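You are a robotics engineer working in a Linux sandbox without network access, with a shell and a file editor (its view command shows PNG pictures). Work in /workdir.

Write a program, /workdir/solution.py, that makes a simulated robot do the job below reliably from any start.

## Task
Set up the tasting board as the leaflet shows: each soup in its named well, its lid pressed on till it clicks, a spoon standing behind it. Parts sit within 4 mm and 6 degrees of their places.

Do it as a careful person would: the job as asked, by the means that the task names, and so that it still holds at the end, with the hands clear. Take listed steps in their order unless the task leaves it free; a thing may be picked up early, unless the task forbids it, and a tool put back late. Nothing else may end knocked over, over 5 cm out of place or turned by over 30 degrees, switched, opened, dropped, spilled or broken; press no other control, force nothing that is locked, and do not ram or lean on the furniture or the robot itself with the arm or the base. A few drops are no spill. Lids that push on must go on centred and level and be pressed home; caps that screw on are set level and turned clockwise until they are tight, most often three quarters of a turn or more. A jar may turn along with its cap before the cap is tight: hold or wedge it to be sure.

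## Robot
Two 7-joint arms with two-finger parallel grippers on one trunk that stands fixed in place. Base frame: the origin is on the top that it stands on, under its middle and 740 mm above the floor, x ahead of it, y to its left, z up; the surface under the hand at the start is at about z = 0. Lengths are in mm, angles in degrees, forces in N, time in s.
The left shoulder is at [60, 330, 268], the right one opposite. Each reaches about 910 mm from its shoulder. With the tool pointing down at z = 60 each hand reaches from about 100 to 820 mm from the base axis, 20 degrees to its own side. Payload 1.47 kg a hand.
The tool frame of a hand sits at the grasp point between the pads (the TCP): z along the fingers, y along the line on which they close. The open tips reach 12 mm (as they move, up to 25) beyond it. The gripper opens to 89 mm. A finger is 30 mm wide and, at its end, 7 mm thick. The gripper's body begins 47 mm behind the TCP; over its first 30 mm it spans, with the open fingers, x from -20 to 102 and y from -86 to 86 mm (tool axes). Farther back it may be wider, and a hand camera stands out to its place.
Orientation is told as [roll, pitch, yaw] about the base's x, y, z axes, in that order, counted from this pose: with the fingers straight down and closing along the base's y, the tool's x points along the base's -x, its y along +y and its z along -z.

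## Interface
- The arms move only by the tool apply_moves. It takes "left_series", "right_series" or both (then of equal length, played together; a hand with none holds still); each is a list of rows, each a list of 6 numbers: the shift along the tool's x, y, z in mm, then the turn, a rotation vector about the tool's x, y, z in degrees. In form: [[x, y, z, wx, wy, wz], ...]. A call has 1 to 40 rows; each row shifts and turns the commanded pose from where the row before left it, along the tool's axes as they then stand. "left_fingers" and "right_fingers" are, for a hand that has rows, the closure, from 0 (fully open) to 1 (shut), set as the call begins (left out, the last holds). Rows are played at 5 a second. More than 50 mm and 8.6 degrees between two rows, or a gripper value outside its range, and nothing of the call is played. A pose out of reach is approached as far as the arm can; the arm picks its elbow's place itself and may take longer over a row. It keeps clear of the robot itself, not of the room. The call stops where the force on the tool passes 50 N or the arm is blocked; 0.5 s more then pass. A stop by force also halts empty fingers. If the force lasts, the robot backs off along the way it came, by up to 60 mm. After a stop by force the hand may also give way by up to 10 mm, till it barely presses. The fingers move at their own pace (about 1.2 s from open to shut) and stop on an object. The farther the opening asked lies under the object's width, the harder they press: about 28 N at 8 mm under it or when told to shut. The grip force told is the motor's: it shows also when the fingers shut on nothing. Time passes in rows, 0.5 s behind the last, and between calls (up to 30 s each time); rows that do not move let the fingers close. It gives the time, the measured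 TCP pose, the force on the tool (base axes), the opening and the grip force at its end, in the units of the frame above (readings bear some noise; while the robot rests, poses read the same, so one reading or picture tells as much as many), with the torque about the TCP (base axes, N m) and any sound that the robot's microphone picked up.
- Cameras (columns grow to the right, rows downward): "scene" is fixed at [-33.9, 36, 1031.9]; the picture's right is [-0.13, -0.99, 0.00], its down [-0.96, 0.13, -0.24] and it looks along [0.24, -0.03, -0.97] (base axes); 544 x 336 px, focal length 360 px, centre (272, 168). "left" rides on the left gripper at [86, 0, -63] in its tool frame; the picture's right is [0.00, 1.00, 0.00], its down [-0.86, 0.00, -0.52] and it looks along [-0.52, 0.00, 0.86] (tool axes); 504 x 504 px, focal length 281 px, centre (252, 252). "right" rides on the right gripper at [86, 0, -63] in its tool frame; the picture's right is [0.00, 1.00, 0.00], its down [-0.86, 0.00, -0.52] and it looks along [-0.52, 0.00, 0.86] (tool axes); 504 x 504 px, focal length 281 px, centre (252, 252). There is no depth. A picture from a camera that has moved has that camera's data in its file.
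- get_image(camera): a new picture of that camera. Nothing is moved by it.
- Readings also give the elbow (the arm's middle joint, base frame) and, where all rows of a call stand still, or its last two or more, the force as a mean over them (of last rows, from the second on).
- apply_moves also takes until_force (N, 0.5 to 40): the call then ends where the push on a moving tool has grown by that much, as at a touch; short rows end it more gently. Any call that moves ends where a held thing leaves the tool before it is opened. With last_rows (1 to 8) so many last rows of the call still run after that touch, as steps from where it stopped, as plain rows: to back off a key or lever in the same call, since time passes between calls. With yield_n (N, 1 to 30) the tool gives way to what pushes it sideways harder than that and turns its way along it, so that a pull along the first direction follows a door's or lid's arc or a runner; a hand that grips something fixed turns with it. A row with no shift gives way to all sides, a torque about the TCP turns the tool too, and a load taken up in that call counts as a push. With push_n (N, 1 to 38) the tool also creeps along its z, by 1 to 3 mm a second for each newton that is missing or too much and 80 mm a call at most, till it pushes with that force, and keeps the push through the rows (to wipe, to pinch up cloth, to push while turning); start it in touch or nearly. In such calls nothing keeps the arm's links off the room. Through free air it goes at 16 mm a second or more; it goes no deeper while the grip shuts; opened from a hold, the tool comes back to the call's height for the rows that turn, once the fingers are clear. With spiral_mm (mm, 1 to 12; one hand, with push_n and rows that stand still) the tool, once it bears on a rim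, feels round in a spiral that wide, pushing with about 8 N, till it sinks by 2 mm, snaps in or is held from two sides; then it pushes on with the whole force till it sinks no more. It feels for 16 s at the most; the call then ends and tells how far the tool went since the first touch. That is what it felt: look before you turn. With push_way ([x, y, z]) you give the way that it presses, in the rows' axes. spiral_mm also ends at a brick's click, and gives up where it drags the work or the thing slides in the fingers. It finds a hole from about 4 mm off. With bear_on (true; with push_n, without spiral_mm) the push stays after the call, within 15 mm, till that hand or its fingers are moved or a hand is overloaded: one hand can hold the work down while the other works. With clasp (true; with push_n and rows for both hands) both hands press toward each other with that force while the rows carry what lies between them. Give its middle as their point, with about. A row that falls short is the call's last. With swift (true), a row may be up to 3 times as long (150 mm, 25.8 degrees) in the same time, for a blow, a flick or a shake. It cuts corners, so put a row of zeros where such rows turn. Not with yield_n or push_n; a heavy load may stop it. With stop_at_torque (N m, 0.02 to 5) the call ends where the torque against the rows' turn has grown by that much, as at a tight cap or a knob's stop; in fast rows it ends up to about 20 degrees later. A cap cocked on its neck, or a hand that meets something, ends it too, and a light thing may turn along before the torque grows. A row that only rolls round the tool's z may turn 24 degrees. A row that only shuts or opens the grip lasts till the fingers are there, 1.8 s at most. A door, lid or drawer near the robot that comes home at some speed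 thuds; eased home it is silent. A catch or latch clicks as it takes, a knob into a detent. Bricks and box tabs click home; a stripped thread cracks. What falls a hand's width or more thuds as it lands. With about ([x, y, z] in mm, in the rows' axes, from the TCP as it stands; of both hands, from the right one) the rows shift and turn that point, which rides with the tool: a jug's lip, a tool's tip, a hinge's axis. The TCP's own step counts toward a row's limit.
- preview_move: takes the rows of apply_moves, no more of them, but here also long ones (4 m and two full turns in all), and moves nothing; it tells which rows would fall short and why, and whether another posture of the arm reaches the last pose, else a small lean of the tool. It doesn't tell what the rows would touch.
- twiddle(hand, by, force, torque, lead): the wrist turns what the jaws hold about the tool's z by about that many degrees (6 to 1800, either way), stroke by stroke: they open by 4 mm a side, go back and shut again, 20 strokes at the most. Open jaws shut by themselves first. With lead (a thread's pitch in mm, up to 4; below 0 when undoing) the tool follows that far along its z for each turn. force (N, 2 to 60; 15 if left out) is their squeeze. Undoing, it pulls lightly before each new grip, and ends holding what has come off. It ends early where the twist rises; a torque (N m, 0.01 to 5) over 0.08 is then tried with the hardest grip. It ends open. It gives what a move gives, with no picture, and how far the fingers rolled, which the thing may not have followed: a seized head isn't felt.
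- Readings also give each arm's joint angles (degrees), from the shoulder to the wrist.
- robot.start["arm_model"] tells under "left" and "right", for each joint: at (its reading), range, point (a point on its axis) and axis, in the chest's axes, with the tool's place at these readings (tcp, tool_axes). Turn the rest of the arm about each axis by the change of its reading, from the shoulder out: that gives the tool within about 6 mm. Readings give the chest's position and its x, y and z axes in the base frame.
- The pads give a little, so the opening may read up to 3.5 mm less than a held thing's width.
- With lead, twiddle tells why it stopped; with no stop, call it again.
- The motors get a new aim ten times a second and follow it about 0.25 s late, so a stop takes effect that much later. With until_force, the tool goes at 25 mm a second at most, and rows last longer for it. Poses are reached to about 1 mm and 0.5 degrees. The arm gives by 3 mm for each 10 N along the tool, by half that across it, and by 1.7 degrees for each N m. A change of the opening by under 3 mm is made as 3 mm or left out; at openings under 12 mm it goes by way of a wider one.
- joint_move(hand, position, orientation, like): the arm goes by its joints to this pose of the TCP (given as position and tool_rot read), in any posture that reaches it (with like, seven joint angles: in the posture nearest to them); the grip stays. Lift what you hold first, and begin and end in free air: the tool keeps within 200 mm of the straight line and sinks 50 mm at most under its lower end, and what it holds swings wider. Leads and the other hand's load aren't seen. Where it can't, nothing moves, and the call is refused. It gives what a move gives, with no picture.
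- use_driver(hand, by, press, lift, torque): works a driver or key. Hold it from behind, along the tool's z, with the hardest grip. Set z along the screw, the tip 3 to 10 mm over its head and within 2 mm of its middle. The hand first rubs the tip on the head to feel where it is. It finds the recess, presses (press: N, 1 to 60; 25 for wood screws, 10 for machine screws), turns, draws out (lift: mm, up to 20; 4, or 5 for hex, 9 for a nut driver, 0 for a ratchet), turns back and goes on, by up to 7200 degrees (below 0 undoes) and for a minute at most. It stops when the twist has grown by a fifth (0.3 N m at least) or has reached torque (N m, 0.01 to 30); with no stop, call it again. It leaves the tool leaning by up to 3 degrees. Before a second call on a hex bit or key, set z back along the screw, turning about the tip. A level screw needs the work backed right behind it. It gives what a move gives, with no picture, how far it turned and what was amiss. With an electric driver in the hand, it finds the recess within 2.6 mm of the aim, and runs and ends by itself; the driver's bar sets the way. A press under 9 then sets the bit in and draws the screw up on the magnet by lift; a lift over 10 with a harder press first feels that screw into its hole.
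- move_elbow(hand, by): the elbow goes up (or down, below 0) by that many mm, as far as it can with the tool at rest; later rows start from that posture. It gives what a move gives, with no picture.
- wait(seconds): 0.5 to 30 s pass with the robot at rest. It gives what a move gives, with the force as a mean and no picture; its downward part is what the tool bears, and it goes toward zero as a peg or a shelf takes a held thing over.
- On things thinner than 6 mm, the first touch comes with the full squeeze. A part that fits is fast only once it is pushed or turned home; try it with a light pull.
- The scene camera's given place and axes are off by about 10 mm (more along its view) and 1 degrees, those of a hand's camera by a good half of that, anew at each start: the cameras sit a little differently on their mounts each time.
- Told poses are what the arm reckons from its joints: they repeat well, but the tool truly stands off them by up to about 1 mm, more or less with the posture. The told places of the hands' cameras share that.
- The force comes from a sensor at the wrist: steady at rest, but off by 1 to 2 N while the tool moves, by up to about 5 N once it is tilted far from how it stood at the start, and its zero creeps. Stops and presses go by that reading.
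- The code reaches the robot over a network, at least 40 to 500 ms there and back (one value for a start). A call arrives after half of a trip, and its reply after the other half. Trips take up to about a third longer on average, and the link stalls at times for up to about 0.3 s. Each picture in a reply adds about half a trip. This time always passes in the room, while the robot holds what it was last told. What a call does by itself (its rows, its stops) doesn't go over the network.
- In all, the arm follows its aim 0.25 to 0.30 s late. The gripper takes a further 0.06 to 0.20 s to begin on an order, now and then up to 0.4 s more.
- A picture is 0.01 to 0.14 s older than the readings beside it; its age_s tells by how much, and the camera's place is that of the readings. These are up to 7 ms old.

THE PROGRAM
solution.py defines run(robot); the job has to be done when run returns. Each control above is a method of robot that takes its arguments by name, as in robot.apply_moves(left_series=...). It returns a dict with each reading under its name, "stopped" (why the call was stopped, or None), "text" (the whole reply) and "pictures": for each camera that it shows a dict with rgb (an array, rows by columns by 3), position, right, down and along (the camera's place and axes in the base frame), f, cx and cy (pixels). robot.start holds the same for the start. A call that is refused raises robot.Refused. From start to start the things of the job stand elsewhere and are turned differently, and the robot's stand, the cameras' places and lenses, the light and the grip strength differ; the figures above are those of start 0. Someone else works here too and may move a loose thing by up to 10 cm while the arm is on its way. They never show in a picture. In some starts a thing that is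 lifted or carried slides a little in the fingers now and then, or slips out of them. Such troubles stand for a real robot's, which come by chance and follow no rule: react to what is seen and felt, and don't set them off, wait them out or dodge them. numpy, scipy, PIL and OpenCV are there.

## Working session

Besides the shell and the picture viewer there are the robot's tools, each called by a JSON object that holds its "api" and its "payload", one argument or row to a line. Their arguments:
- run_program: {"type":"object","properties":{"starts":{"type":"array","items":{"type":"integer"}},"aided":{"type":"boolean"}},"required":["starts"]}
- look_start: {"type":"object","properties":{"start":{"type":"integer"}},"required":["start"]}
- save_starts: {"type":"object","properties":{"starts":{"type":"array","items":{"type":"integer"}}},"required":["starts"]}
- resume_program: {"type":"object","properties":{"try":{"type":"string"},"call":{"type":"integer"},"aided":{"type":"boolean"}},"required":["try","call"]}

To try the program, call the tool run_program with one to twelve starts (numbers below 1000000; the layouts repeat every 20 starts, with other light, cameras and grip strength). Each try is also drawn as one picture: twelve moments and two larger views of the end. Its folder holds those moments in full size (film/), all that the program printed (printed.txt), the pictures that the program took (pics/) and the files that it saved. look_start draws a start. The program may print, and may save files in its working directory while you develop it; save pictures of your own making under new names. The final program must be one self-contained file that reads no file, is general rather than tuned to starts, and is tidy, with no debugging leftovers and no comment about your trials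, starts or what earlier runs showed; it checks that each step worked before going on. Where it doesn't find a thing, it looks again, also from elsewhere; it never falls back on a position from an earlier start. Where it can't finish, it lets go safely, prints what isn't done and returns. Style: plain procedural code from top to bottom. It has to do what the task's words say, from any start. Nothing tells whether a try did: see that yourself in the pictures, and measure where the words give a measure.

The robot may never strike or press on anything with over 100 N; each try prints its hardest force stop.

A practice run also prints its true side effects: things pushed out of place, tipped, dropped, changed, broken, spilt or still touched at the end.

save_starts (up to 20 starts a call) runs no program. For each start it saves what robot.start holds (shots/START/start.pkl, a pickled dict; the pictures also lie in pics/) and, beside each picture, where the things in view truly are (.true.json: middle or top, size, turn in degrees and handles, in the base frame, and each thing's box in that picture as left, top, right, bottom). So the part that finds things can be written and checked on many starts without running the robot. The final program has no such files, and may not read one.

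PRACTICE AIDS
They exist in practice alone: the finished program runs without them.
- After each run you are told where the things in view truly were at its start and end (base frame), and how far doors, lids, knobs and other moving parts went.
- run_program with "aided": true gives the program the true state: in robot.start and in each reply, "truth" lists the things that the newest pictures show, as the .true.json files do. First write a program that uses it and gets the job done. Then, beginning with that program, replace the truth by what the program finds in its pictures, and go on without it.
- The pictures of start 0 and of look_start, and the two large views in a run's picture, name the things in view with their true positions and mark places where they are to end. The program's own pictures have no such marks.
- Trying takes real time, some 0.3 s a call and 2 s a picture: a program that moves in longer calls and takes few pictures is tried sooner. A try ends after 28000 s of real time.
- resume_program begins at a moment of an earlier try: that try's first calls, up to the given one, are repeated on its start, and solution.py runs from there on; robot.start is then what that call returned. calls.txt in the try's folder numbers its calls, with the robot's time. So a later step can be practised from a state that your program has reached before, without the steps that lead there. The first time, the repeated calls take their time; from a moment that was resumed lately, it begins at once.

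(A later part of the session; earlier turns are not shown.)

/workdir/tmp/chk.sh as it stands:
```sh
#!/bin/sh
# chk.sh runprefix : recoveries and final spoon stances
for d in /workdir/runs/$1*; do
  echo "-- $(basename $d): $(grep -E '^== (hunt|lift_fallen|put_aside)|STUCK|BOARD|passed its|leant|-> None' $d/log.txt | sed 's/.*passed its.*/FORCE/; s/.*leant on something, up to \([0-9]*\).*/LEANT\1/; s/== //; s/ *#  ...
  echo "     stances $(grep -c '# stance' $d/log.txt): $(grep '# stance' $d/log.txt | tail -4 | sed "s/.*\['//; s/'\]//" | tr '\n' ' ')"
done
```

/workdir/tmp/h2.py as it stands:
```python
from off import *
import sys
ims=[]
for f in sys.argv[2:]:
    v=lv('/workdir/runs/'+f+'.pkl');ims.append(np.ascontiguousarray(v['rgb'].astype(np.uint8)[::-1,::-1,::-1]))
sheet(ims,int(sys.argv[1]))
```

{"api": "run_program", "payload": {
  "starts": [84,85,86,87,89,90,91,92,93,94,95,96],
  "aided": true
}}

```text
start 84: the program ran to its end; ended at 1020 s after 610 calls; force stops 0; side effects: none; picture: runs/054_start84/film.png
truly, at the start (base frame, mm): tomato soup sample middle [551.0, 342.0, 23.0], turned 120.0 degrees; split pea soup sample middle [381.0, 390.0, 23.0], turned -42.0 degrees; corn soup sample middle [242.0, 290.0, 23.0], turned 140.0 degrees; black bean soup sample middle [265.0, 153.0, 23.0], turned 93.0 degrees; tasting spoon middle [486.0, -220.0, 52.0], turned -85.0 degrees; tasting spoon middle [490.0, -264.0, 52.0], turned -85.0 degrees; tasting spoon middle [493.0, -308.0, 52.0], turned -85.0 degrees; tasting spoon middle [497.0, -351.0, 52.0], turned -85.0 degrees; dome lid middle [268.0, -110.0, 9.0], turned -156.0 degrees; dome lid middle [196.0, -195.0, 9.0], turned 86.0 degrees; dome lid middle [338.0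, -212.0, 9.0], turned -107.0 degrees; dome lid middle [387.0, -332.0, 9.0], turned 73.0 degrees; spoon block middle [492.0, -286.0, 11.0], turned -85.0 degrees; tasting board middle [419.0, 42.0, 12.0], turned -90.0 degrees; leaflet middle [656.0, 22.0, 133.0], turned -97.0 degrees; spoon carton middle [733.0, -258.0, 58.0], turned -88.0 degrees
truly, at the end (base frame, mm): tomato soup sample middle [418.0, 163.0, 32.0], turned 121.0 degrees; split pea soup sample middle [419.0, 83.0, 32.0], turned -41.0 degrees; corn soup sample middle [419.0, 3.0, 32.0], turned -159.0 degrees; black bean soup sample middle [419.0, -77.0, 32.0], turned 93.0 degrees; tasting spoon middle [469.0, 162.0, 55.0], turned -90.0 degrees; tasting spoon middle [468.0, 85.0, 55.0], turned -89.0 degrees; tasting spoon middle [468.0, 2.0, 55.0], turned -90.0 degrees; tasting spoon middle [469.0, -77.0, 55.0], turned -87.0 degrees; dome lid middle [419.0, 83.0, 57.0], turned 172.0 degrees; dome lid middle [419.0, -77.0, 57.0], turned 100.0 degrees; dome lid middle [418.0, 163.0, 57.0], turned -92.0 degrees; dome lid middle [419.0, 3.0, 57.0], turned 121.0 degrees; spoon block middle [492.0, -286.0, 11.0], turned -85.0 degrees
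elbow 424 done 12 {}

start 85: the program ran to its end; ended at 673 s after 412 calls; force stops 0; side effects: none; picture: runs/054_start85/film.png
truly, at the start (base frame, mm): tomato soup sample middle [269.0, 285.0, 23.0], turned 123.0 degrees; split pea soup sample middle [447.0, 307.0, 23.0], turned 159.0 degrees; corn soup sample middle [422.0, 444.0, 23.0], turned 9.0 degrees; black bean soup sample middle [280.0, 382.0, 23.0], turned -34.0 degrees; tasting spoon middle [428.0, -200.0, 52.0], turned -84.0 degrees; tasting spoon middle [433.0, -244.0, 52.0], turned -84.0 degrees; tasting spoon middle [438.0, -287.0, 52.0], turned -84.0 degrees; tasting spoon middle [442.0, -331.0, 52.0], turned -84.0 degrees; dome lid middle [233.0, -108.0, 9.0], turned 77.0 degrees; dome lid middle [180.0, -285.0, 9.0], turned 76.0 degrees; dome lid middle [342.0, -205.0, 9.0], turned 116.0 degrees; dome lid middle [321.0, -307.0, 9.0], turned 72.0 degrees; tasting board middle [369.0, 42.0, 12.0], turned -90.0 degrees; leaflet middle [611.0, 26.0, 133.0], turned -94.0 degrees; spoon block middle [435.0, -265.0, 11.0], turned -84.0 degrees; napkin carton middle [683.0, 342.0, 58.0], turned -92.0 degrees
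truly, at the end (base frame, mm): tomato soup sample middle [369.0, 163.0, 32.0], turned -177.0 degrees; split pea soup sample middle [369.0, 83.0, 32.0], turned 160.0 degrees; corn soup sample middle [368.0, 3.0, 32.0], turned 9.0 degrees; black bean soup sample middle [369.0, -77.0, 32.0], turned -34.0 degrees; tasting spoon middle [419.0, 2.0, 55.0], turned -89.0 degrees; tasting spoon middle [418.0, -78.0, 55.0], turned -89.0 degrees; dome lid middle [369.0, 83.0, 57.0], turned 16.0 degrees; dome lid middle [369.0, -77.0, 57.0], turned 120.0 degrees; dome lid middle [368.0, 3.0, 57.0], turned 72.0 degrees; spoon block middle [435.0, -265.0, 11.0], turned -84.0 degrees; spoon carton middle [677.0, -378.0, 58.0], turned -89.0 degrees; spoon carton middle [677.0, -318.0, 58.0], turned -92.0 degrees; spoon carton middle [683.0, -438.0, 58.0], turned -91.0 degrees; spoon carton middle [683.0, -258.0, 58.0], turned -88.0 degrees; napkin carton middle [683.0, 342.0, 58.0], turned -92.0 degrees; spoon carton middle [677.0, -498.0, 58.0], turned -89.0 degrees
elbow 426 done 12 {}

start 86: the program ran to its end; ended at 722 s after 400 calls; force stops 0; side effects: none; picture: runs/054_start86/film.png
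truly, at the start (base frame, mm): tomato soup sample middle [446.0, 307.0, 23.0], turned -106.0 degrees; split pea soup sample middle [212.0, 187.0, 23.0], turned 127.0 degrees; corn soup sample middle [310.0, 271.0, 23.0], turned 78.0 degrees; black bean soup sample middle [523.0, 197.0, 23.0], turned -88.0 degrees; tasting spoon middle [529.0, -161.0, 52.0], turned -91.0 degrees; tasting spoon middle [529.0, -205.0, 52.0], turned -91.0 degrees; tasting spoon middle [528.0, -249.0, 52.0], turned -91.0 degrees; tasting spoon middle [527.0, -293.0, 52.0], turned -91.0 degrees; dome lid middle [244.0, -129.0, 9.0], turned 73.0 degrees; dome lid middle [188.0, -242.0, 9.0], turned -94.0 degrees; dome lid middle [393.0, -125.0, 9.0], turned 69.0 degrees; dome lid middle [365.0, -217.0, 9.0], turned 65.0 degrees; napkin carton middle [733.0, 392.0, 58.0], turned -92.0 degrees; napkin carton middle [727.0, 452.0, 58.0], turned -88.0 degrees; leaflet middle [674.0, 87.0, 133.0], turned -93.0 degrees; spoon block middle [528.0, -227.0, 11.0], turned -91.0 degrees
truly, at the end (base frame, mm): tomato soup sample middle [419.0, 213.0, 32.0], turned -47.0 degrees; split pea soup sample middle [419.0, 133.0, 32.0], turned 127.0 degrees; corn soup sample middle [419.0, 53.0, 32.0], turned 78.0 degrees; black bean soup sample middle [419.0, -27.0, 32.0], turned -133.0 degrees; tasting spoon middle [468.0, 213.0, 55.0], turned -91.0 degrees; tasting spoon middle [468.0, 132.0, 55.0], turned -93.0 degrees; tasting spoon middle [468.0, 53.0, 55.0], turned -90.0 degrees; tasting spoon middle [469.0, -27.0, 55.0], turned -90.0 degrees; dome lid middle [419.0, 213.0, 57.0], turned 71.0 degrees; dome lid middle [419.0, -27.0, 57.0], turned -49.0 degrees; dome lid middle [419.0, 53.0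, 57.0], turned 73.0 degrees; dome lid middle [419.0, 133.0, 57.0], turned 65.0 degrees; spoon block middle [528.0, -227.0, 11.0], turned -91.0 degrees
elbow 559 done 12 {}

start 87: the program ran to its end; ended at 458 s after 313 calls; force stops 0; side effects: none; picture: runs/054_start87/film.png
truly, at the start (base frame, mm): tomato soup sample middle [216.0, 282.0, 23.0], turned -92.0 degrees; split pea soup sample middle [202.0, -18.0, 23.0], turned -46.0 degrees; corn soup sample middle [360.0, 258.0, 23.0], turned -37.0 degrees; black bean soup sample middle [455.0, 291.0, 23.0], turned 171.0 degrees; tasting spoon middle [503.0, -210.0, 52.0], turned -85.0 degrees; tasting spoon middle [508.0, -254.0, 52.0], turned -85.0 degrees; tasting spoon middle [512.0, -298.0, 52.0], turned -85.0 degrees; tasting spoon middle [516.0, -341.0, 52.0], turned -85.0 degrees; dome lid middle [277.0, -171.0, 9.0], turned 71.0 degrees; dome lid middle [284.0, -275.0, 9.0], turned 69.0 degrees; dome lid middle [401.0, -270.0, 9.0], turned 87.0 degrees; dome lid middle [369.0, -377.0, 9.0], turned 159.0 degrees; tasting board middle [419.0, -8.0, 12.0], turned -90.0 degrees; leaflet middle [663.0, -24.0, 133.0], turned -92.0 degrees; spoon block middle [510.0, -276.0, 11.0], turned -85.0 degrees; napkin carton middle [733.0, 292.0, 58.0], turned -92.0 degrees
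truly, at the end (base frame, mm): tomato soup sample middle [419.0, 113.0, 32.0], turned -32.0 degrees; split pea soup sample middle [418.0, 33.0, 32.0], turned -45.0 degrees; corn soup sample middle [419.0, -47.0, 32.0], turned -37.0 degrees; black bean soup sample middle [419.0, -128.0, 32.0], turned 170.0 degrees; tasting spoon middle [469.0, 113.0, 55.0], turned -89.0 degrees; dome lid middle [418.0, 33.0, 57.0], turned 26.0 degrees; dome lid middle [419.0, -128.0, 57.0], turned 154.0 degrees; dome lid middle [419.0, -47.0, 57.0], turned 41.0 degrees; dome lid middle [419.0, 113.0, 57.0], turned 160.0 degrees; spoon block middle [510.0, -276.0, 11.0], turned -85.0 degrees
elbow 355 done 12 {}

start 89: the program ran to its end; ended at 801 s after 417 calls; force stops 0; side effects: none; picture: runs/054_start89/film.png
truly, at the start (base frame, mm): tomato soup sample middle [250.0, 74.0, 23.0], turned 83.0 degrees; split pea soup sample middle [501.0, 487.0, 23.0], turned 153.0 degrees; corn soup sample middle [217.0, 337.0, 23.0], turned -101.0 degrees; black bean soup sample middle [372.0, 348.0, 23.0], turned -134.0 degrees; tasting spoon middle [501.0, -119.0, 52.0], turned -100.0 degrees; tasting spoon middle [493.0, -163.0, 52.0], turned -100.0 degrees; tasting spoon middle [485.0, -206.0, 52.0], turned -100.0 degrees; tasting spoon middle [477.0, -249.0, 52.0], turned -100.0 degrees; dome lid middle [233.0, -72.0, 9.0], turned 118.0 degrees; dome lid middle [269.0, -194.0, 9.0], turned 92.0 degrees; dome lid middle [378.0, -144.0, 9.0], turned 97.0 degrees; dome lid middle [369.0, -272.0, 9.0], turned 75.0 degrees; spoon block middle [489.0, -184.0, 11.0], turned -100.0 degrees; tasting board middle [419.0, 92.0, 12.0], turned -90.0 degrees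; leaflet middle [645.0, 105.0, 133.0], turned -91.0 degrees; spoon carton middle [733.0, -208.0, 58.0], turned -88.0 degrees
truly, at the end (base frame, mm): tomato soup sample middle [419.0, 213.0, 32.0], turned 69.0 degrees; split pea soup sample middle [418.0, 133.0, 32.0], turned 153.0 degrees; corn soup sample middle [419.0, 53.0, 32.0], turned -100.0 degrees; black bean soup sample middle [419.0, -27.0, 32.0], turned -133.0 degrees; tasting spoon middle [468.0, 213.0, 55.0], turned -90.0 degrees; dome lid middle [419.0, 213.0, 57.0], turned 118.0 degrees; dome lid middle [418.0, 133.0, 57.0], turned 93.0 degrees; dome lid middle [419.0, 53.0, 57.0], turned 97.0 degrees; dome lid middle [419.0, -27.0, 57.0], turned 29.0 degrees; spoon block middle [489.0, -184.0, 11.0], turned -100.0 degrees
elbow 356 done 12 {}

start 90: the program ran to its end; ended at 1166 s after 681 calls; force stops 0; side effects: none; picture: runs/054_start90/film.png
truly, at the start (base frame, mm): tomato soup sample middle [162.0, 59.0, 23.0], turned -99.0 degrees; split pea soup sample middle [366.0, 377.0, 23.0], turned 85.0 degrees; corn soup sample middle [130.0, 207.0, 23.0], turned -89.0 degrees; black bean soup sample middle [223.0, 299.0, 23.0], turned -40.0 degrees; tasting spoon middle [492.0, -234.0, 52.0], turned -80.0 degrees; tasting spoon middle [499.0, -277.0, 52.0], turned -80.0 degrees; tasting spoon middle [506.0, -321.0, 52.0], turned -80.0 degrees; tasting spoon middle [514.0, -364.0, 52.0], turned -80.0 degrees; dome lid middle [238.0, -239.0, 9.0], turned 112.0 degrees; dome lid middle [169.0, -329.0, 9.0], turned 103.0 degrees; dome lid middle [392.0, -260.0, 9.0], turned 77.0 degrees; dome lid middle [303.0, -373.0, 9.0], turned 58.0 degrees; spoon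 block middle [503.0, -299.0, 11.0], turned -80.0 degrees; leaflet middle [600.0, 21.0, 133.0], turned -88.0 degrees; tasting board middle [369.0, -8.0, 12.0], turned -90.0 degrees; spoon carton middle [683.0, -308.0, 58.0], turned -88.0 degrees
truly, at the end (base frame, mm): tomato soup sample middle [369.0, 113.0, 32.0], turned -105.0 degrees; split pea soup sample middle [369.0, 33.0, 32.0], turned 85.0 degrees; corn soup sample middle [369.0, -47.0, 32.0], turned -88.0 degrees; black bean soup sample middle [368.0, -128.0, 32.0], turned -42.0 degrees; tasting spoon middle [421.0, -128.0, 55.0], turned -91.0 degrees; dome lid middle [369.0, -47.0, 57.0], turned 111.0 degrees; dome lid middle [368.0, -128.0, 57.0], turned 161.0 degrees; dome lid middle [369.0, 33.0, 57.0], turned 77.0 degrees; spoon block middle [471.0, -249.0, 11.0], turned -81.0 degrees; napkin carton middle [677.0, 412.0, 58.0], turned -92.0 degrees; spoon carton middle [677.0, -428.0, 58.0], turned -89.0 degrees; napkin carton middle [677.0, 352.0, 58.0], turned -88.0 degrees; spoon carton middle [677.0, -368.0, 58.0], turned -91.0 degrees; napkin carton middle [683.0, 472.0, 58.0], turned -88.0 degrees; spoon carton middle [683.0, -488.0, 58.0], turned -91.0 degrees; spoon carton middle [683.0, -308.0, 58.0], turned -88.0 degrees
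elbow 410 done 12 {}

start 91: the program ran to its end; ended at 510 s after 335 calls; force stops 0; side effects: none; picture: runs/054_start91/film.png
truly, at the start (base frame, mm): tomato soup sample middle [369.0, 309.0, 23.0], turned -120.0 degrees; split pea soup sample middle [438.0, 214.0, 23.0], turned 39.0 degrees; corn soup sample middle [474.0, 310.0, 23.0], turned -52.0 degrees; black bean soup sample middle [237.0, 184.0, 23.0], turned 179.0 degrees; tasting spoon middle [472.0, -263.0, 52.0], turned -53.0 degrees; tasting spoon middle [498.0, -298.0, 52.0], turned -53.0 degrees; tasting spoon middle [525.0, -333.0, 52.0], turned -53.0 degrees; tasting spoon middle [551.0, -368.0, 52.0], turned -53.0 degrees; dome lid middle [244.0, -178.0, 9.0], turned 54.0 degrees; dome lid middle [204.0, -327.0, 9.0], turned 74.0 degrees; dome lid middle [343.0, -233.0, 9.0], turned -150.0 degrees; dome lid middle [360.0, -351.0, 9.0], turned 76.0 degrees; leaflet middle [607.0, 20.0, 133.0], turned -93.0 degrees; tasting board middle [419.0, -8.0, 12.0], turned -90.0 degrees; spoon block middle [511.0, -316.0, 11.0], turned -53.0 degrees; napkin carton middle [733.0, 292.0, 58.0], turned -92.0 degrees
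truly, at the end (base frame, mm): tomato soup sample middle [418.0, 113.0, 32.0], turned -119.0 degrees; split pea soup sample middle [419.0, 33.0, 32.0], turned 39.0 degrees; corn soup sample middle [419.0, -47.0, 32.0], turned -52.0 degrees; black bean soup sample middle [419.0, -127.0, 32.0], turned 179.0 degrees; tasting spoon middle [469.0, 110.0, 55.0], turned -90.0 degrees; tasting spoon middle [468.0, 33.0, 55.0], turned -90.0 degrees; tasting spoon middle [468.0, -48.0, 55.0], turned -90.0 degrees; tasting spoon middle [469.0, -127.0, 55.0], turned -90.0 degrees; dome lid middle [418.0, 113.0, 57.0], turned 56.0 degrees; dome lid middle [419.0, -127.0, 57.0], turned 158.0 degrees; dome lid middle [419.0, -47.0, 57.0], turned -150.0 degrees; dome lid middle [419.0, 33.0, 57.0], turned 77.0 degrees; spoon block middle [511.0, -316.0, 11.0], turned -53.0 degrees
elbow 371 done 12 {}

start 92: the program ran to its end; ended at 733 s after 434 calls; force stops 0; side effects: none; picture: runs/054_start92/film.png
truly, at the start (base frame, mm): tomato soup sample middle [132.0, 205.0, 23.0], turned -31.0 degrees; split pea soup sample middle [299.0, 397.0, 23.0], turned 158.0 degrees; corn soup sample middle [254.0, 312.0, 23.0], turned -38.0 degrees; black bean soup sample middle [258.0, 87.0, 23.0], turned 11.0 degrees; tasting spoon middle [450.0, -154.0, 52.0], turned -74.0 degrees; tasting spoon middle [462.0, -197.0, 52.0], turned -74.0 degrees; tasting spoon middle [474.0, -239.0, 52.0], turned -74.0 degrees; tasting spoon middle [486.0, -281.0, 52.0], turned -74.0 degrees; dome lid middle [142.0, -123.0, 9.0], turned 61.0 degrees; dome lid middle [209.0, -260.0, 9.0], turned 48.0 degrees; dome lid middle [367.0, -137.0, 9.0], turned 78.0 degrees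; dome lid middle [344.0, -235.0, 9.0], turned 78.0 degrees; leaflet middle [562.0, 128.0, 133.0], turned -85.0 degrees; tasting board middle [369.0, 92.0, 12.0], turned -90.0 degrees; spoon block middle [468.0, -218.0, 11.0], turned -74.0 degrees; spoon carton middle [677.0, -268.0, 58.0], turned -91.0 degrees
truly, at the end (base frame, mm): tomato soup sample middle [368.0, 213.0, 32.0], turned 59.0 degrees; split pea soup sample middle [368.0, 133.0, 32.0], turned 159.0 degrees; corn soup sample middle [368.0, 53.0, 32.0], turned -83.0 degrees; black bean soup sample middle [369.0, -27.0, 32.0], turned 56.0 degrees; tasting spoon middle [418.0, 212.0, 55.0], turned -90.0 degrees; tasting spoon middle [418.0, 132.0, 55.0], turned -90.0 degrees; tasting spoon middle [418.0, 53.0, 55.0], turned -90.0 degrees; tasting spoon middle [419.0, -28.0, 55.0], turned -91.0 degrees; dome lid middle [368.0, 133.0, 57.0], turned 106.0 degrees; dome lid middle [369.0, -27.0, 57.0], turned 86.0 degrees; dome lid middle [368.0, 53.0, 57.0], turned 34.0 degrees; dome lid middle [368.0, 213.0, 57.0], turned 79.0 degrees; spoon block middle [468.0, -218.0, 11.0], turned -74.0 degrees; napkin carton middle [677.0, 512.0, 58.0], turned -92.0 degrees; spoon carton middle [677.0, -328.0, 58.0], turned -89.0 degrees; napkin carton middle [677.0, 452.0, 58.0], turned -88.0 degrees
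elbow 356 done 12 {}

start 93: the program ran to its end; ended at 653 s after 419 calls; force stops 0; side effects: none; picture: runs/054_start93/film.png
truly, at the start (base frame, mm): tomato soup sample middle [261.0, 197.0, 23.0], turned 114.0 degrees; split pea soup sample middle [425.0, 493.0, 23.0], turned 21.0 degrees; corn soup sample middle [294.0, 441.0, 23.0], turned -63.0 degrees; black bean soup sample middle [168.0, 271.0, 23.0], turned 29.0 degrees; tasting spoon middle [471.0, -29.0, 52.0], turned -89.0 degrees; tasting spoon middle [472.0, -73.0, 52.0], turned -89.0 degrees; tasting spoon middle [473.0, -117.0, 52.0], turned -89.0 degrees; tasting spoon middle [474.0, -161.0, 52.0], turned -89.0 degrees; dome lid middle [186.0, 47.0, 9.0], turned 89.0 degrees; dome lid middle [242.0, -156.0, 9.0], turned 92.0 degrees; dome lid middle [295.0, -32.0, 9.0], turned 120.0 degrees; dome lid middle [385.0, -87.0, 9.0], turned 94.0 degrees; spoon block middle [473.0, -95.0, 11.0], turned -89.0 degrees; leaflet middle [654.0, 187.0, 133.0], turned -84.0 degrees; tasting board middle [419.0, 192.0, 12.0], turned -90.0 degrees; spoon carton middle [733.0, -108.0, 58.0], turned -88.0 degrees
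truly, at the end (base frame, mm): tomato soup sample middle [418.0, 312.0, 32.0], turned 173.0 degrees; split pea soup sample middle [418.0, 233.0, 32.0], turned 21.0 degrees; corn soup sample middle [418.0, 153.0, 32.0], turned -63.0 degrees; black bean soup sample middle [418.0, 73.0, 32.0], turned -29.0 degrees; tasting spoon middle [468.0, 312.0, 55.0], turned -90.0 degrees; dome lid middle [418.0, 233.0, 57.0], turned 91.0 degrees; dome lid middle [418.0, 153.0, 57.0], turned 93.0 degrees; dome lid middle [418.0, 312.0, 57.0], turned 116.0 degrees; dome lid middle [418.0, 73.0, 57.0], turned 19.0 degrees; spoon block middle [473.0, -95.0, 11.0], turned -89.0 degrees
elbow 496 done 12 {}

start 94: the program ran to its end; ended at 579 s after 360 calls; force stops 0; side effects: none; picture: runs/054_start94/film.png
truly, at the start (base frame, mm): tomato soup sample middle [197.0, 163.0, 23.0], turned -159.0 degrees; split pea soup sample middle [565.0, 458.0, 23.0], turned -140.0 degrees; corn soup sample middle [394.0, 347.0, 23.0], turned 12.0 degrees; black bean soup sample middle [262.0, 375.0, 23.0], turned 169.0 degrees; tasting spoon middle [511.0, -173.0, 52.0], turned -99.0 degrees; tasting spoon middle [503.0, -216.0, 52.0], turned -99.0 degrees; tasting spoon middle [496.0, -260.0, 52.0], turned -99.0 degrees; tasting spoon middle [489.0, -303.0, 52.0], turned -99.0 degrees; dome lid middle [277.0, -111.0, 9.0], turned 59.0 degrees; dome lid middle [224.0, -232.0, 9.0], turned 102.0 degrees; dome lid middle [309.0, -19.0, 9.0], turned 91.0 degrees; dome lid middle [333.0, -218.0, 9.0], turned 118.0 degrees; spoon block middle [500.0, -238.0, 11.0], turned -99.0 degrees; tasting board middle [419.0, 92.0, 12.0], turned -90.0 degrees; spoon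 carton middle [733.0, -208.0, 58.0], turned -88.0 degrees; spoon carton middle [727.0, -268.0, 58.0], turned -91.0 degrees
truly, at the end (base frame, mm): tomato soup sample middle [418.0, 212.0, 32.0], turned -148.0 degrees; split pea soup sample middle [418.0, 133.0, 32.0], turned -138.0 degrees; corn soup sample middle [418.0, 53.0, 32.0], turned 12.0 degrees; black bean soup sample middle [418.0, -27.0, 32.0], turned 110.0 degrees; dome lid middle [418.0, 212.0, 57.0], turned 58.0 degrees; dome lid middle [418.0, -27.0, 57.0], turned 137.0 degrees; dome lid middle [418.0, 53.0, 57.0], turned 18.0 degrees; dome lid middle [418.0, 133.0, 57.0], turned 118.0 degrees; spoon block middle [500.0, -238.0, 11.0], turned -99.0 degrees
elbow 311 done 12 {}

start 95: the program ran to its end; ended at 497 s after 333 calls; force stops 0; side effects: none; picture: runs/054_start95/film.png
truly, at the start (base frame, mm): split pea soup sample middle [391.0, 155.0, 23.0], turned 166.0 degrees; corn soup sample middle [382.0, 270.0, 23.0], turned -105.0 degrees; tasting spoon middle [459.0, -330.0, 52.0], turned -93.0 degrees; tasting spoon middle [457.0, -374.0, 52.0], turned -93.0 degrees; tasting spoon middle [455.0, -418.0, 52.0], turned -93.0 degrees; tasting spoon middle [453.0, -462.0, 52.0], turned -93.0 degrees; dome lid middle [184.0, -271.0, 9.0], turned 69.0 degrees; dome lid middle [270.0, -270.0, 9.0], turned 94.0 degrees; dome lid middle [353.0, -302.0, 9.0], turned 92.0 degrees; dome lid middle [315.0, -429.0, 9.0], turned 111.0 degrees; leaflet middle [619.0, -55.0, 133.0], turned -94.0 degrees; tasting board middle [369.0, -58.0, 12.0], turned -90.0 degrees; spoon block middle [456.0, -396.0, 11.0], turned -93.0 degrees; napkin carton middle [683.0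, 242.0, 58.0], turned -92.0 degrees; spoon carton middle [677.0, -478.0, 58.0], turned -89.0 degrees; spoon carton middle [677.0, -418.0, 58.0], turned -92.0 degrees
truly, at the end (base frame, mm): tomato soup sample middle [369.0, 63.0, 32.0], turned 148.0 degrees; split pea soup sample middle [369.0, -18.0, 32.0], turned 168.0 degrees; corn soup sample middle [369.0, -98.0, 32.0], turned -103.0 degrees; black bean soup sample middle [369.0, -177.0, 32.0], turned 64.0 degrees; dome lid middle [369.0, -177.0, 57.0], turned 114.0 degrees; dome lid middle [369.0, -98.0, 57.0], turned 167.0 degrees; dome lid middle [369.0, -18.0, 57.0], turned 78.0 degrees; dome lid middle [369.0, 63.0, 57.0], turned 110.0 degrees; spoon block middle [456.0, -396.0, 11.0], turned -93.0 degrees; napkin carton middle [677.0, 362.0, 58.0], turned -92.0 degrees; spoon carton middle [677.0, -478.0, 58.0], turned -89.0 degrees; napkin carton middle [677.0, 302.0, 58.0], turned -88.0 degrees; spoon carton middle [677.0, -418.0, 58.0], turned -92.0 degrees; napkin carton middle [683.0, 422.0, 58.0], turned -88.0 degrees; spoon carton middle [683.0, -538.0, 58.0], turned -91.0 degrees; napkin carton middle [683.0, 242.0, 58.0], turned -92.0 degrees
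elbow 397 done 12 {}

start 96: the program ran to its end; ended at 563 s after 392 calls; force stops 0; side effects: none; picture: runs/054_start96/film.png
truly, at the start (base frame, mm): split pea soup sample middle [245.0, 361.0, 23.0], turned -16.0 degrees; corn soup sample middle [575.0, 494.0, 23.0], turned 43.0 degrees; black bean soup sample middle [398.0, 367.0, 23.0], turned -4.0 degrees; tasting spoon middle [524.0, -158.0, 52.0], turned -79.0 degrees; tasting spoon middle [532.0, -202.0, 52.0], turned -79.0 degrees; tasting spoon middle [540.0, -245.0, 52.0], turned -79.0 degrees; tasting spoon middle [549.0, -288.0, 52.0], turned -79.0 degrees; dome lid middle [214.0, -224.0, 9.0], turned 83.0 degrees; dome lid middle [412.0, -128.0, 9.0], turned 91.0 degrees; dome lid middle [347.0, -286.0, 9.0], turned 123.0 degrees; spoon block middle [536.0, -223.0, 11.0], turned -79.0 degrees; tasting board middle [419.0, 92.0, 12.0], turned -90.0 degrees; leaflet middle [623.0, 119.0, 133.0], turned -88.0 degrees; spoon carton middle [733.0, -208.0, 58.0], turned -88.0 degrees; spoon carton middle [727.0, -268.0, 58.0], turned -92.0 degrees; spoon carton middle [727.0, -328.0, 58.0], turned -89.0 degrees
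truly, at the end (base frame, mm): split pea soup sample middle [418.0, 133.0, 32.0], turned -24.0 degrees; corn soup sample middle [418.0, 53.0, 32.0], turned 44.0 degrees; black bean soup sample middle [418.0, -27.0, 32.0], turned -3.0 degrees; dome lid middle [419.0, 213.0, 57.0], turned -155.0 degrees; dome lid middle [418.0, -27.0, 57.0], turned 113.0 degrees; dome lid middle [418.0, 53.0, 57.0], turned 92.0 degrees; spoon block middle [536.0, -223.0, 11.0], turned -79.0 degrees
elbow 339 done 12 {}
```

```bash
cd /workdir && rm -rf src_v9 && cp -r src src_v9 && sh tmp/chk.sh 053; sh tmp/chk.sh 054
```

```text
-- 053_start83: hunt cup 40;BOARD;lift_fallen cup 40;put_aside left;hunt cup 40;BOARD;
     stances 22: T0 Y2[0.0, 0.0] T0 Y0[0.0, 1.0] T0 Y0[-1.0, 0.0] T0 Y0[0.0, 0.0] 
-- 054_start84: hunt cup -40;BOARD;hunt cup -40;BOARD;lift_fallen cup -40;put_aside left;hunt cup -40;BOARD;hunt cup -40;BOARD;lift_fallen cup -40;put_aside right;hunt cup -40;BOARD;hunt lid -40;BOARD;
     stances 17: T0 Y0[0.0, -1.0] T4 Y1[-1.0, 2.0] T0 Y0[-1.0, -1.0] T0 Y3[0.0, 0.0] 
-- 054_start85: 
     stances 18: T0 Y-1[0.0, 0.0] T0 Y0[0.0, 0.0] T0 Y1[0.0, -1.0] T0 Y1[-1.0, -1.0] 
-- 054_start86: 
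     stances 23: T0 Y-1[-1.0, 0.0] T0 Y-3[-1.0, -1.0] T0 Y0[-1.0, 0.0] T0 Y0[0.0, 0.0] 
-- 054_start87: 
     stances 4: T0 Y1[0.0, 1.0] T0 Y0[-1.0, 0.0] T0 Y1[-1.0, 0.0] T0 Y1[-1.0, 0.0] 
-- 054_start89: hunt cup 120;BOARD;lift_fallen cup 120;put_aside left;hunt cup 120;BOARD;
     stances 12: T0 Y0[-1.0, 0.0] T3 Y0[0.0, 2.0] T1 Y0[0.0, 1.0] T0 Y0[-1.0, -1.0] 
-- 054_start90: hunt cup 120;BOARD;hunt lid -120;BOARD;put_aside right;hunt spoon -120;BOARD;lift_fallen spoon -120;put_aside right;hunt spoon -120;BOARD;lift_fallen spoon -120;put_aside right;hunt spoon -120;BOARD;lift_fallen spoon -120;
     stances 32: T0 Y3[-1.0, 0.0] T0 Y0[-1.0, 0.0] T0 Y0[-1.0, 1.0] T3 Y-1[2.0, 0.0] 
-- 054_start91: unseen-lid;
     stances 9: T3 Y0[0.0, -3.0] T0 Y0[-1.0, 0.0] T0 Y0[-1.0, -1.0] T1 Y0[0.0, 0.0] 
-- 054_start92: put_aside left;hunt cup 120;BOARD;
     stances 13: T0 Y0[-1.0, -1.0] T0 Y0[-1.0, -1.0] T0 Y0[-1.0, 0.0] T0 Y-1[0.0, -1.0] 
-- 054_start93: hunt lid 120;BOARD;
     stances 14: T0 Y0[-1.0, 0.0] T0 Y0[-1.0, 1.0] T0 Y0[0.0, 1.0] T0 Y4[0.0, 1.0] 
-- 054_start94: 
     stances 13: T0 Y0[-1.0, 0.0] T0 Y1[-1.0, 0.0] T0 Y1[0.0, -1.0] T0 Y0[-1.0, 0.0] 
-- 054_start95: 
     stances 9: T0 Y0[-1.0, 0.0] T1 Y0[0.0, -1.0] T0 Y0[0.0, 0.0] T0 Y0[-1.0, 0.0] 
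-- 054_start96: 2 unseen-cup;
     stances 22: T0 Y1[-1.0, 0.0] T0 Y1[-1.0, 1.0] T1 Y0[-1.0, 1.0] T0 Y1[-1.0, 0.0] 
```

```bash
cd /workdir && f() { grep -n -m1 -B$2 "== put_aside" runs/$1/log.txt | sed 's/ q \[[^]]*\]//; s/^[0-9]*-//' | cut -c1-210; }; f 054_start92 40; echo ------; f 054_start90 28
```

```text
41 l apply {'until_force': 4} [131.7, 205.3, 56.3] [0.0, -24.0, 90.0] F [-0.1, -0.4, 0.0] w 70.0 t 69.6 
42 l apply {'until_force': 4} [131.9, 204.9, 46.7] [0.0, -24.0, 90.0] F [0.1, 0.0, -0.3] w 70.0 t 71.0 
43 l apply {'left_fingers': 0.48} [131.9, 204.9, 46.8] [0.0, -24.0, 90.0] F [0.0, 0.2, 0.2] w 50.0 t 72.6 
== deliver left cup 120
45 l apply  [131.4, 204.8, 77.5] [0.0, -24.0, 90.0] F [0.1, -0.2, -0.6] w 50.0 t 75.0 
46 l apply  [368.7, 212.5, 92.7] [0.2, -24.0, 15.1] F [-0.1, -0.1, -0.7] w 50.0 t 79.0 
47 l PIC tomato d[0.3, -0.5, -24.7] z[46.0, 91.0] yaw-106.0 tilt0
   # held cup [ 2.1  0.  -1. ] -1.46 0.77
   # mark [-0.3  0.3 -0.2  0.   0. ] 1.0
48 l apply  [370.0, 213.2, 76.5] [0.2, -24.0, 15.1] F [0.3, 0.1, -0.6] w 50.0 t 81.2 
49 l apply {'until_force': 3} [370.4, 213.5, 68.7] [0.2, -24.0, 15.1] F [0.1, -0.1, -0.6] w 50.0 t 82.7 ['TOUCH']
   # seat [-0.2  0.6 14.3 -0.   0.2] True
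50 l apply  [370.1, 212.8, 76.7] [0.2, -24.0, 15.1] F [-0.1, -0.1, -0.6] w 50.0 t 83.7 
51 l apply  [370.0, 212.7, 105.2] [0.2, -24.0, 15.1] F [0.3, -0.2, -0.7] w 50.0 t 85.5 
52 l apply  [368.1, 212.6, 104.8] [0.2, -24.0, 15.1] F [0.1, 0.2, -0.8] w 50.0 t 86.5 
53 l PIC tomato d[-0.1, 0.4, -22.8] z[58.0, 105.0] yaw-106.0 tilt2
   # held cup [ 1.1  1.1 -1.4] -0.65 0.49
   # mark [-0.1  0.6 -0.7  0.   0. ] 1.0
54 l apply  [369.5, 211.8, 75.1] [0.2, -24.1, 15.1] F [0.0, 0.0, -0.8] w 50.0 t 89.1 
55 l apply {'until_force': 3} [371.0, 211.6, 67.9] [0.2, -24.1, 15.1] F [-0.1, -0.1, -0.5] w 49.7 t 90.6 ['TOUCH']
   # seat [ 0.7 -0.3 14.8 -0.1  0.2] True
56 l apply  [370.3, 211.7, 74.9] [0.2, -24.0, 15.1] F [0.3, -0.3, -0.8] w 49.7 t 91.6 
57 l apply  [369.9, 212.0, 118.9] [0.2, -24.0, 15.1] F [0.1, -0.2, -0.5] w 49.7 t 93.6 
58 l apply  [368.2, 211.8, 119.2] [0.2, -24.0, 15.1] F [0.4, 0.0, -0.6] w 49.7 t 94.6 
59 l PIC tomato d[-0.2, 2.2, -21.2] z[72.0, 124.0] yaw-106.0 tilt7
   # held cup [0. 0. 0.] -0.0 0
   # mark [-0.2  0.5 -0.8  0.   0. ] 1.0
60 l apply  [368.1, 212.7, 76.0] [0.2, -24.0, 15.1] F [0.2, -0.2, -0.5] w 49.7 t 97.5 
61 l apply {'until_force': 3} [368.8, 211.7, 64.5] [0.2, -24.0, 15.1] F [0.1, -0.1, -0.7] w 49.1 t 99.2 ['TOUCH']
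   # seat [ 0.4 -0.8 10.6 -0.   0.2] True
62 l apply  [368.0, 212.2, 75.8] [0.2, -24.0, 15.1] F [-0.1, 0.0, -0.6] w 49.1 t 100.4 
63 l apply  [368.0, 212.3, 98.7] [0.2, -24.0, 15.1] F [-0.1, -0.2, -0.9] w 49.1 t 102.0 
64 l apply  [368.1, 212.4, 98.6] [0.2, -24.0, 15.1] F [-0.1, -0.1, -0.7] w 49.1 t 103.0 
65 l PIC tomato d[-0.1, 2.6, -19.6] z[52.0, 107.0] yaw-106.0 tilt9
   # held cup [0. 0. 0.] -0.0 0
   # mark [-0.   0.3 -0.3  0.   0. ] 1.0
66 l apply  [367.7, 211.8, 76.2] [0.2, -24.0, 15.1] F [-0.2, -0.3, -0.6] w 49.1 t 105.5 
67 l apply {'until_force': 3} [368.3, 211.9, 62.6] [0.2, -24.0, 15.1] F [0.3, -0.3, -0.6] w 49.1 t 107.3 ['TOUCH']
   # seat [-0.2 -0.5  8.2 -0.   0.2] True
68 l apply  [368.0, 212.8, 76.7] [0.2, -24.0, 15.1] F [0.0, -0.1, -0.7] w 49.1 t 108.5 
89:== put_aside left
------
352 r apply {'until_force': 2.5} [403.1, -129.1, 122.4] [0.0, -0.2, -90.2] F [-0.5, 0.2, -0.5] w 3.4 t 591.6 
353 r apply {'until_force': 2.5} [403.2, -129.0, 119.4] [0.0, -0.3, -90.2] F [-0.6, -0.1, 0.4] w 3.4 t 593.0 ['TOUCH']
354 r PIC spoon d[-0.2, -11.0, -52.4] z[21.0, 114.0] yaw-90.0 tilt17
   # tip [ 1.8  8.2 -0.5] hole [ 0.5 -1.4]
355 r apply  [405.6, -131.7, 123.5] [0.1, -0.2, -90.2] F [-0.6, 0.2, -0.4] w 3.4 t 594.7 
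356 r apply {'until_force': 2.5} [404.3, -131.0, 121.2] [0.0, -0.2, -90.2] F [-0.6, 0.3, -0.2] w 3.4 t 595.6 
357 r apply {'until_force': 2.5} [403.9, -130.9, 118.8] [0.0, -0.2, -90.2] F [-0.5, 0.4, -0.2] w 3.4 t 596.8 ['TOUCH']
   # seat [ 0.2  0.  -0.6 -0.2 -0.1]
358 r apply  [403.9, -131.6, 142.3] [0.1, -0.2, -90.2] F [-0.3, 0.4, -0.7] w 3.4 t 597.8 
359 r apply  [396.5, -132.0, 142.3] [0.0, -0.2, -90.2] F [-0.4, 0.4, -0.4] w 3.4 t 598.7 
360 r apply {'until_force': 2.5} [395.0, -130.5, 121.6] [0.0, -0.2, -90.2] F [-0.5, 0.5, 0.1] w 3.4 t 600.5 
361 r apply {'until_force': 2.5} [395.1, -130.6, 118.7] [0.0, -0.3, -90.2] F [-0.5, -0.2, 0.1] w 3.4 t 601.9 ['TOUCH']
362 r PIC black d[-26.1, 3.6, -86.7] z[9.0, 54.0] yaw-40.0 tilt0 | spoon d[-0.1, -11.4, -51.7] z[21.0, 113.0] yaw-90.0 tilt18 | lid d[-26.1, 3.6, -61.7] z[48.0, 66.0] yaw163.0 tilt0
   # tip [ 1.5  8.1 -0.7] hole [ 0.5 -1.5]
363 r apply  [397.4, -133.3, 122.9] [0.0, -0.2, -90.2] F [-0.4, 0.3, -0.5] w 3.4 t 603.7 
364 r apply {'until_force': 2.5} [396.2, -133.1, 120.3] [0.0, -0.2, -90.2] F [-0.3, 0.3, -0.4] w 3.4 t 604.7 
365 r apply {'until_force': 2.5} [396.4, -132.7, 118.6] [0.0, -0.2, -90.2] F [-0.6, 0.2, -0.3] w 3.4 t 605.9 ['TOUCH']
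   # seat [ 0.8 -0.  -0.1 -0.2 -0.1]
366 r apply  [396.0, -133.0, 140.9] [0.1, -0.2, -90.2] F [-0.5, 0.5, -0.3] w 3.4 t 607.0 
367 r apply  [388.5, -133.6, 140.7] [0.1, -0.2, -90.2] F [-0.4, 0.2, -0.5] w 3.4 t 608.0 
368 r apply {'until_force': 2.5} [387.8, -133.0, 124.1] [0.0, -0.2, -90.2] F [-0.5, -0.1, -0.2] w 3.4 t 610.0 ['TOUCH']
369 r PIC black d[-19.8, 6.0, -92.1] z[9.0, 55.0] yaw-42.0 tilt2 | spoon d[0.2, -12.0, -52.1] z[26.0, 119.0] yaw-90.0 tilt19 | lid d[-20.8, 6.0, -67.1] z[47.0, 67.0] yaw162.0 tilt2
   # tip [1.9 7.2 5.4] hole [ 0.7 -1.5]
370 r apply  [390.0, -135.9, 128.1] [0.0, -0.2, -90.2] F [-0.5, 0.3, -0.4] w 3.4 t 611.9 
371 r apply {'until_force': 2.5} [389.0, -135.3, 125.5] [0.0, -0.2, -90.2] F [-0.5, 0.2, -0.6] w 3.4 t 612.9 
372 r apply {'until_force': 2.5} [388.8, -135.8, 118.5] [0.0, -0.3, -90.2] F [-0.4, -0.2, 0.0] w 3.4 t 614.3 ['TOUCH']
   # seat [ 0.3 -0.9 -5.6 -0.3 -0.1]
373 r apply  [388.8, -135.3, 146.4] [0.1, -0.2, -90.2] F [-0.4, 0.1, -0.6] w 3.4 t 615.3 
506:== put_aside right
```

```bash
cd /workdir && grep -n -m1 -B52 "== put_aside" runs/054_start90/log.txt | head -25 | sed 's/ q \[[^]]*\]//; s/^[0-9]*-//' | cut -c1-190; cd tmp; python3 h2.py 3 054_start90/r354 054_start90/r362 054_start92/l047
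```

```text
334 r PIC spoon d[-1.3, -0.2, -82.7] z[6.0, 97.0] yaw-80.0 tilt0
   # sight spoon -120 -> [ 491.9 -232.8    6.7    0.     9.3] cpu 0.02
335 r apply  [492.6, -233.2, 114.9] [0.1, -0.2, -81.1] F [-0.5, 0.3, -0.3] w 30.0 t 570.9 
336 r PIC spoon d[-0.6, -0.8, -62.9] z[6.0, 97.0] yaw-80.0 tilt0
   # sight spoon -120 -> [ 491.9 -233.     6.3    0.     9.3] cpu 0.02
337 r apply {'until_force': 4} [491.5, -233.5, 90.0] [0.1, -0.2, -81.1] F [-0.6, 0.2, -0.1] w 30.0 t 573.2 
338 r apply {'until_force': 4} [492.3, -232.6, 80.1] [0.1, -0.2, -81.1] F [-0.5, 0.5, 0.0] w 30.0 t 574.6 
339 r apply {'right_fingers': 1.0} [492.4, -232.5, 80.2] [0.1, -0.2, -81.1] F [-0.6, 0.6, -0.1] w 5.7 t 576.4 
== deliver right spoon -120
341 r apply  [492.7, -232.8, 120.2] [0.2, -0.2, -81.1] F [-0.6, 0.3, -0.8] w 3.4 t 578.8 
342 r apply  [418.8, -129.0, 120.6] [0.0, -0.2, -90.2] F [-0.6, 0.1, -0.3] w 3.4 t 581.5 
343 r PIC spoon d[0.2, -10.0, -52.6] z[22.0, 115.0] yaw-90.0 tilt15
   # mark [0.6 1.6 0.  0.  0. ] 1.0
== set_spoon right -120
344 r apply  [411.9, -127.1, 120.1] [0.3, -0.4, -90.2] F [0.4, 0.0, 2.4] w 3.4 t 582.9 
345 r apply {'until_force': 2.5} [411.4, -127.4, 119.9] [0.1, -0.3, -90.2] F [0.1, 0.1, 0.3] w 3.4 t 584.0 ['TOUCH']
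346 r PIC spoon d[0.6, -10.6, -52.9] z[21.0, 114.0] yaw-90.0 tilt16
   # tip [ 2.3  6.3 23.5] hole [ 0.1 -1.5]
347 r apply  [413.5, -129.7, 124.1] [0.0, -0.2, -90.2] F [-0.9, 0.5, -0.2] w 3.4 t 585.7 
348 r apply {'until_force': 2.5} [412.0, -129.7, 121.4] [0.0, -0.2, -90.2] F [-0.1, 0.2, -0.2] w 3.4 t 586.6 
349 r apply {'until_force': 2.5} [412.5, -129.8, 119.5] [0.0, -0.2, -90.2] F [-0.4, 0.3, -0.4] w 3.4 t 587.9 ['TOUCH']
   # seat [ 0.8 -0.4 -0.4 -0.2 -0.1]
350 r apply  [412.1, -129.5, 142.1] [0.1, -0.2, -90.2] F [-0.5, 0.0, -0.7] w 3.4 t 588.8 
351 r apply  [404.9, -129.6, 142.2] [0.0, -0.2, -90.2] F [-0.5, 0.4, -0.3] w 3.4 t 589.9 
352 r apply {'until_force': 2.5} [403.1, -129.1, 122.4] [0.0, -0.2, -90.2] F [-0.5, 0.2, -0.5] w 3.4 t 591.6 
```

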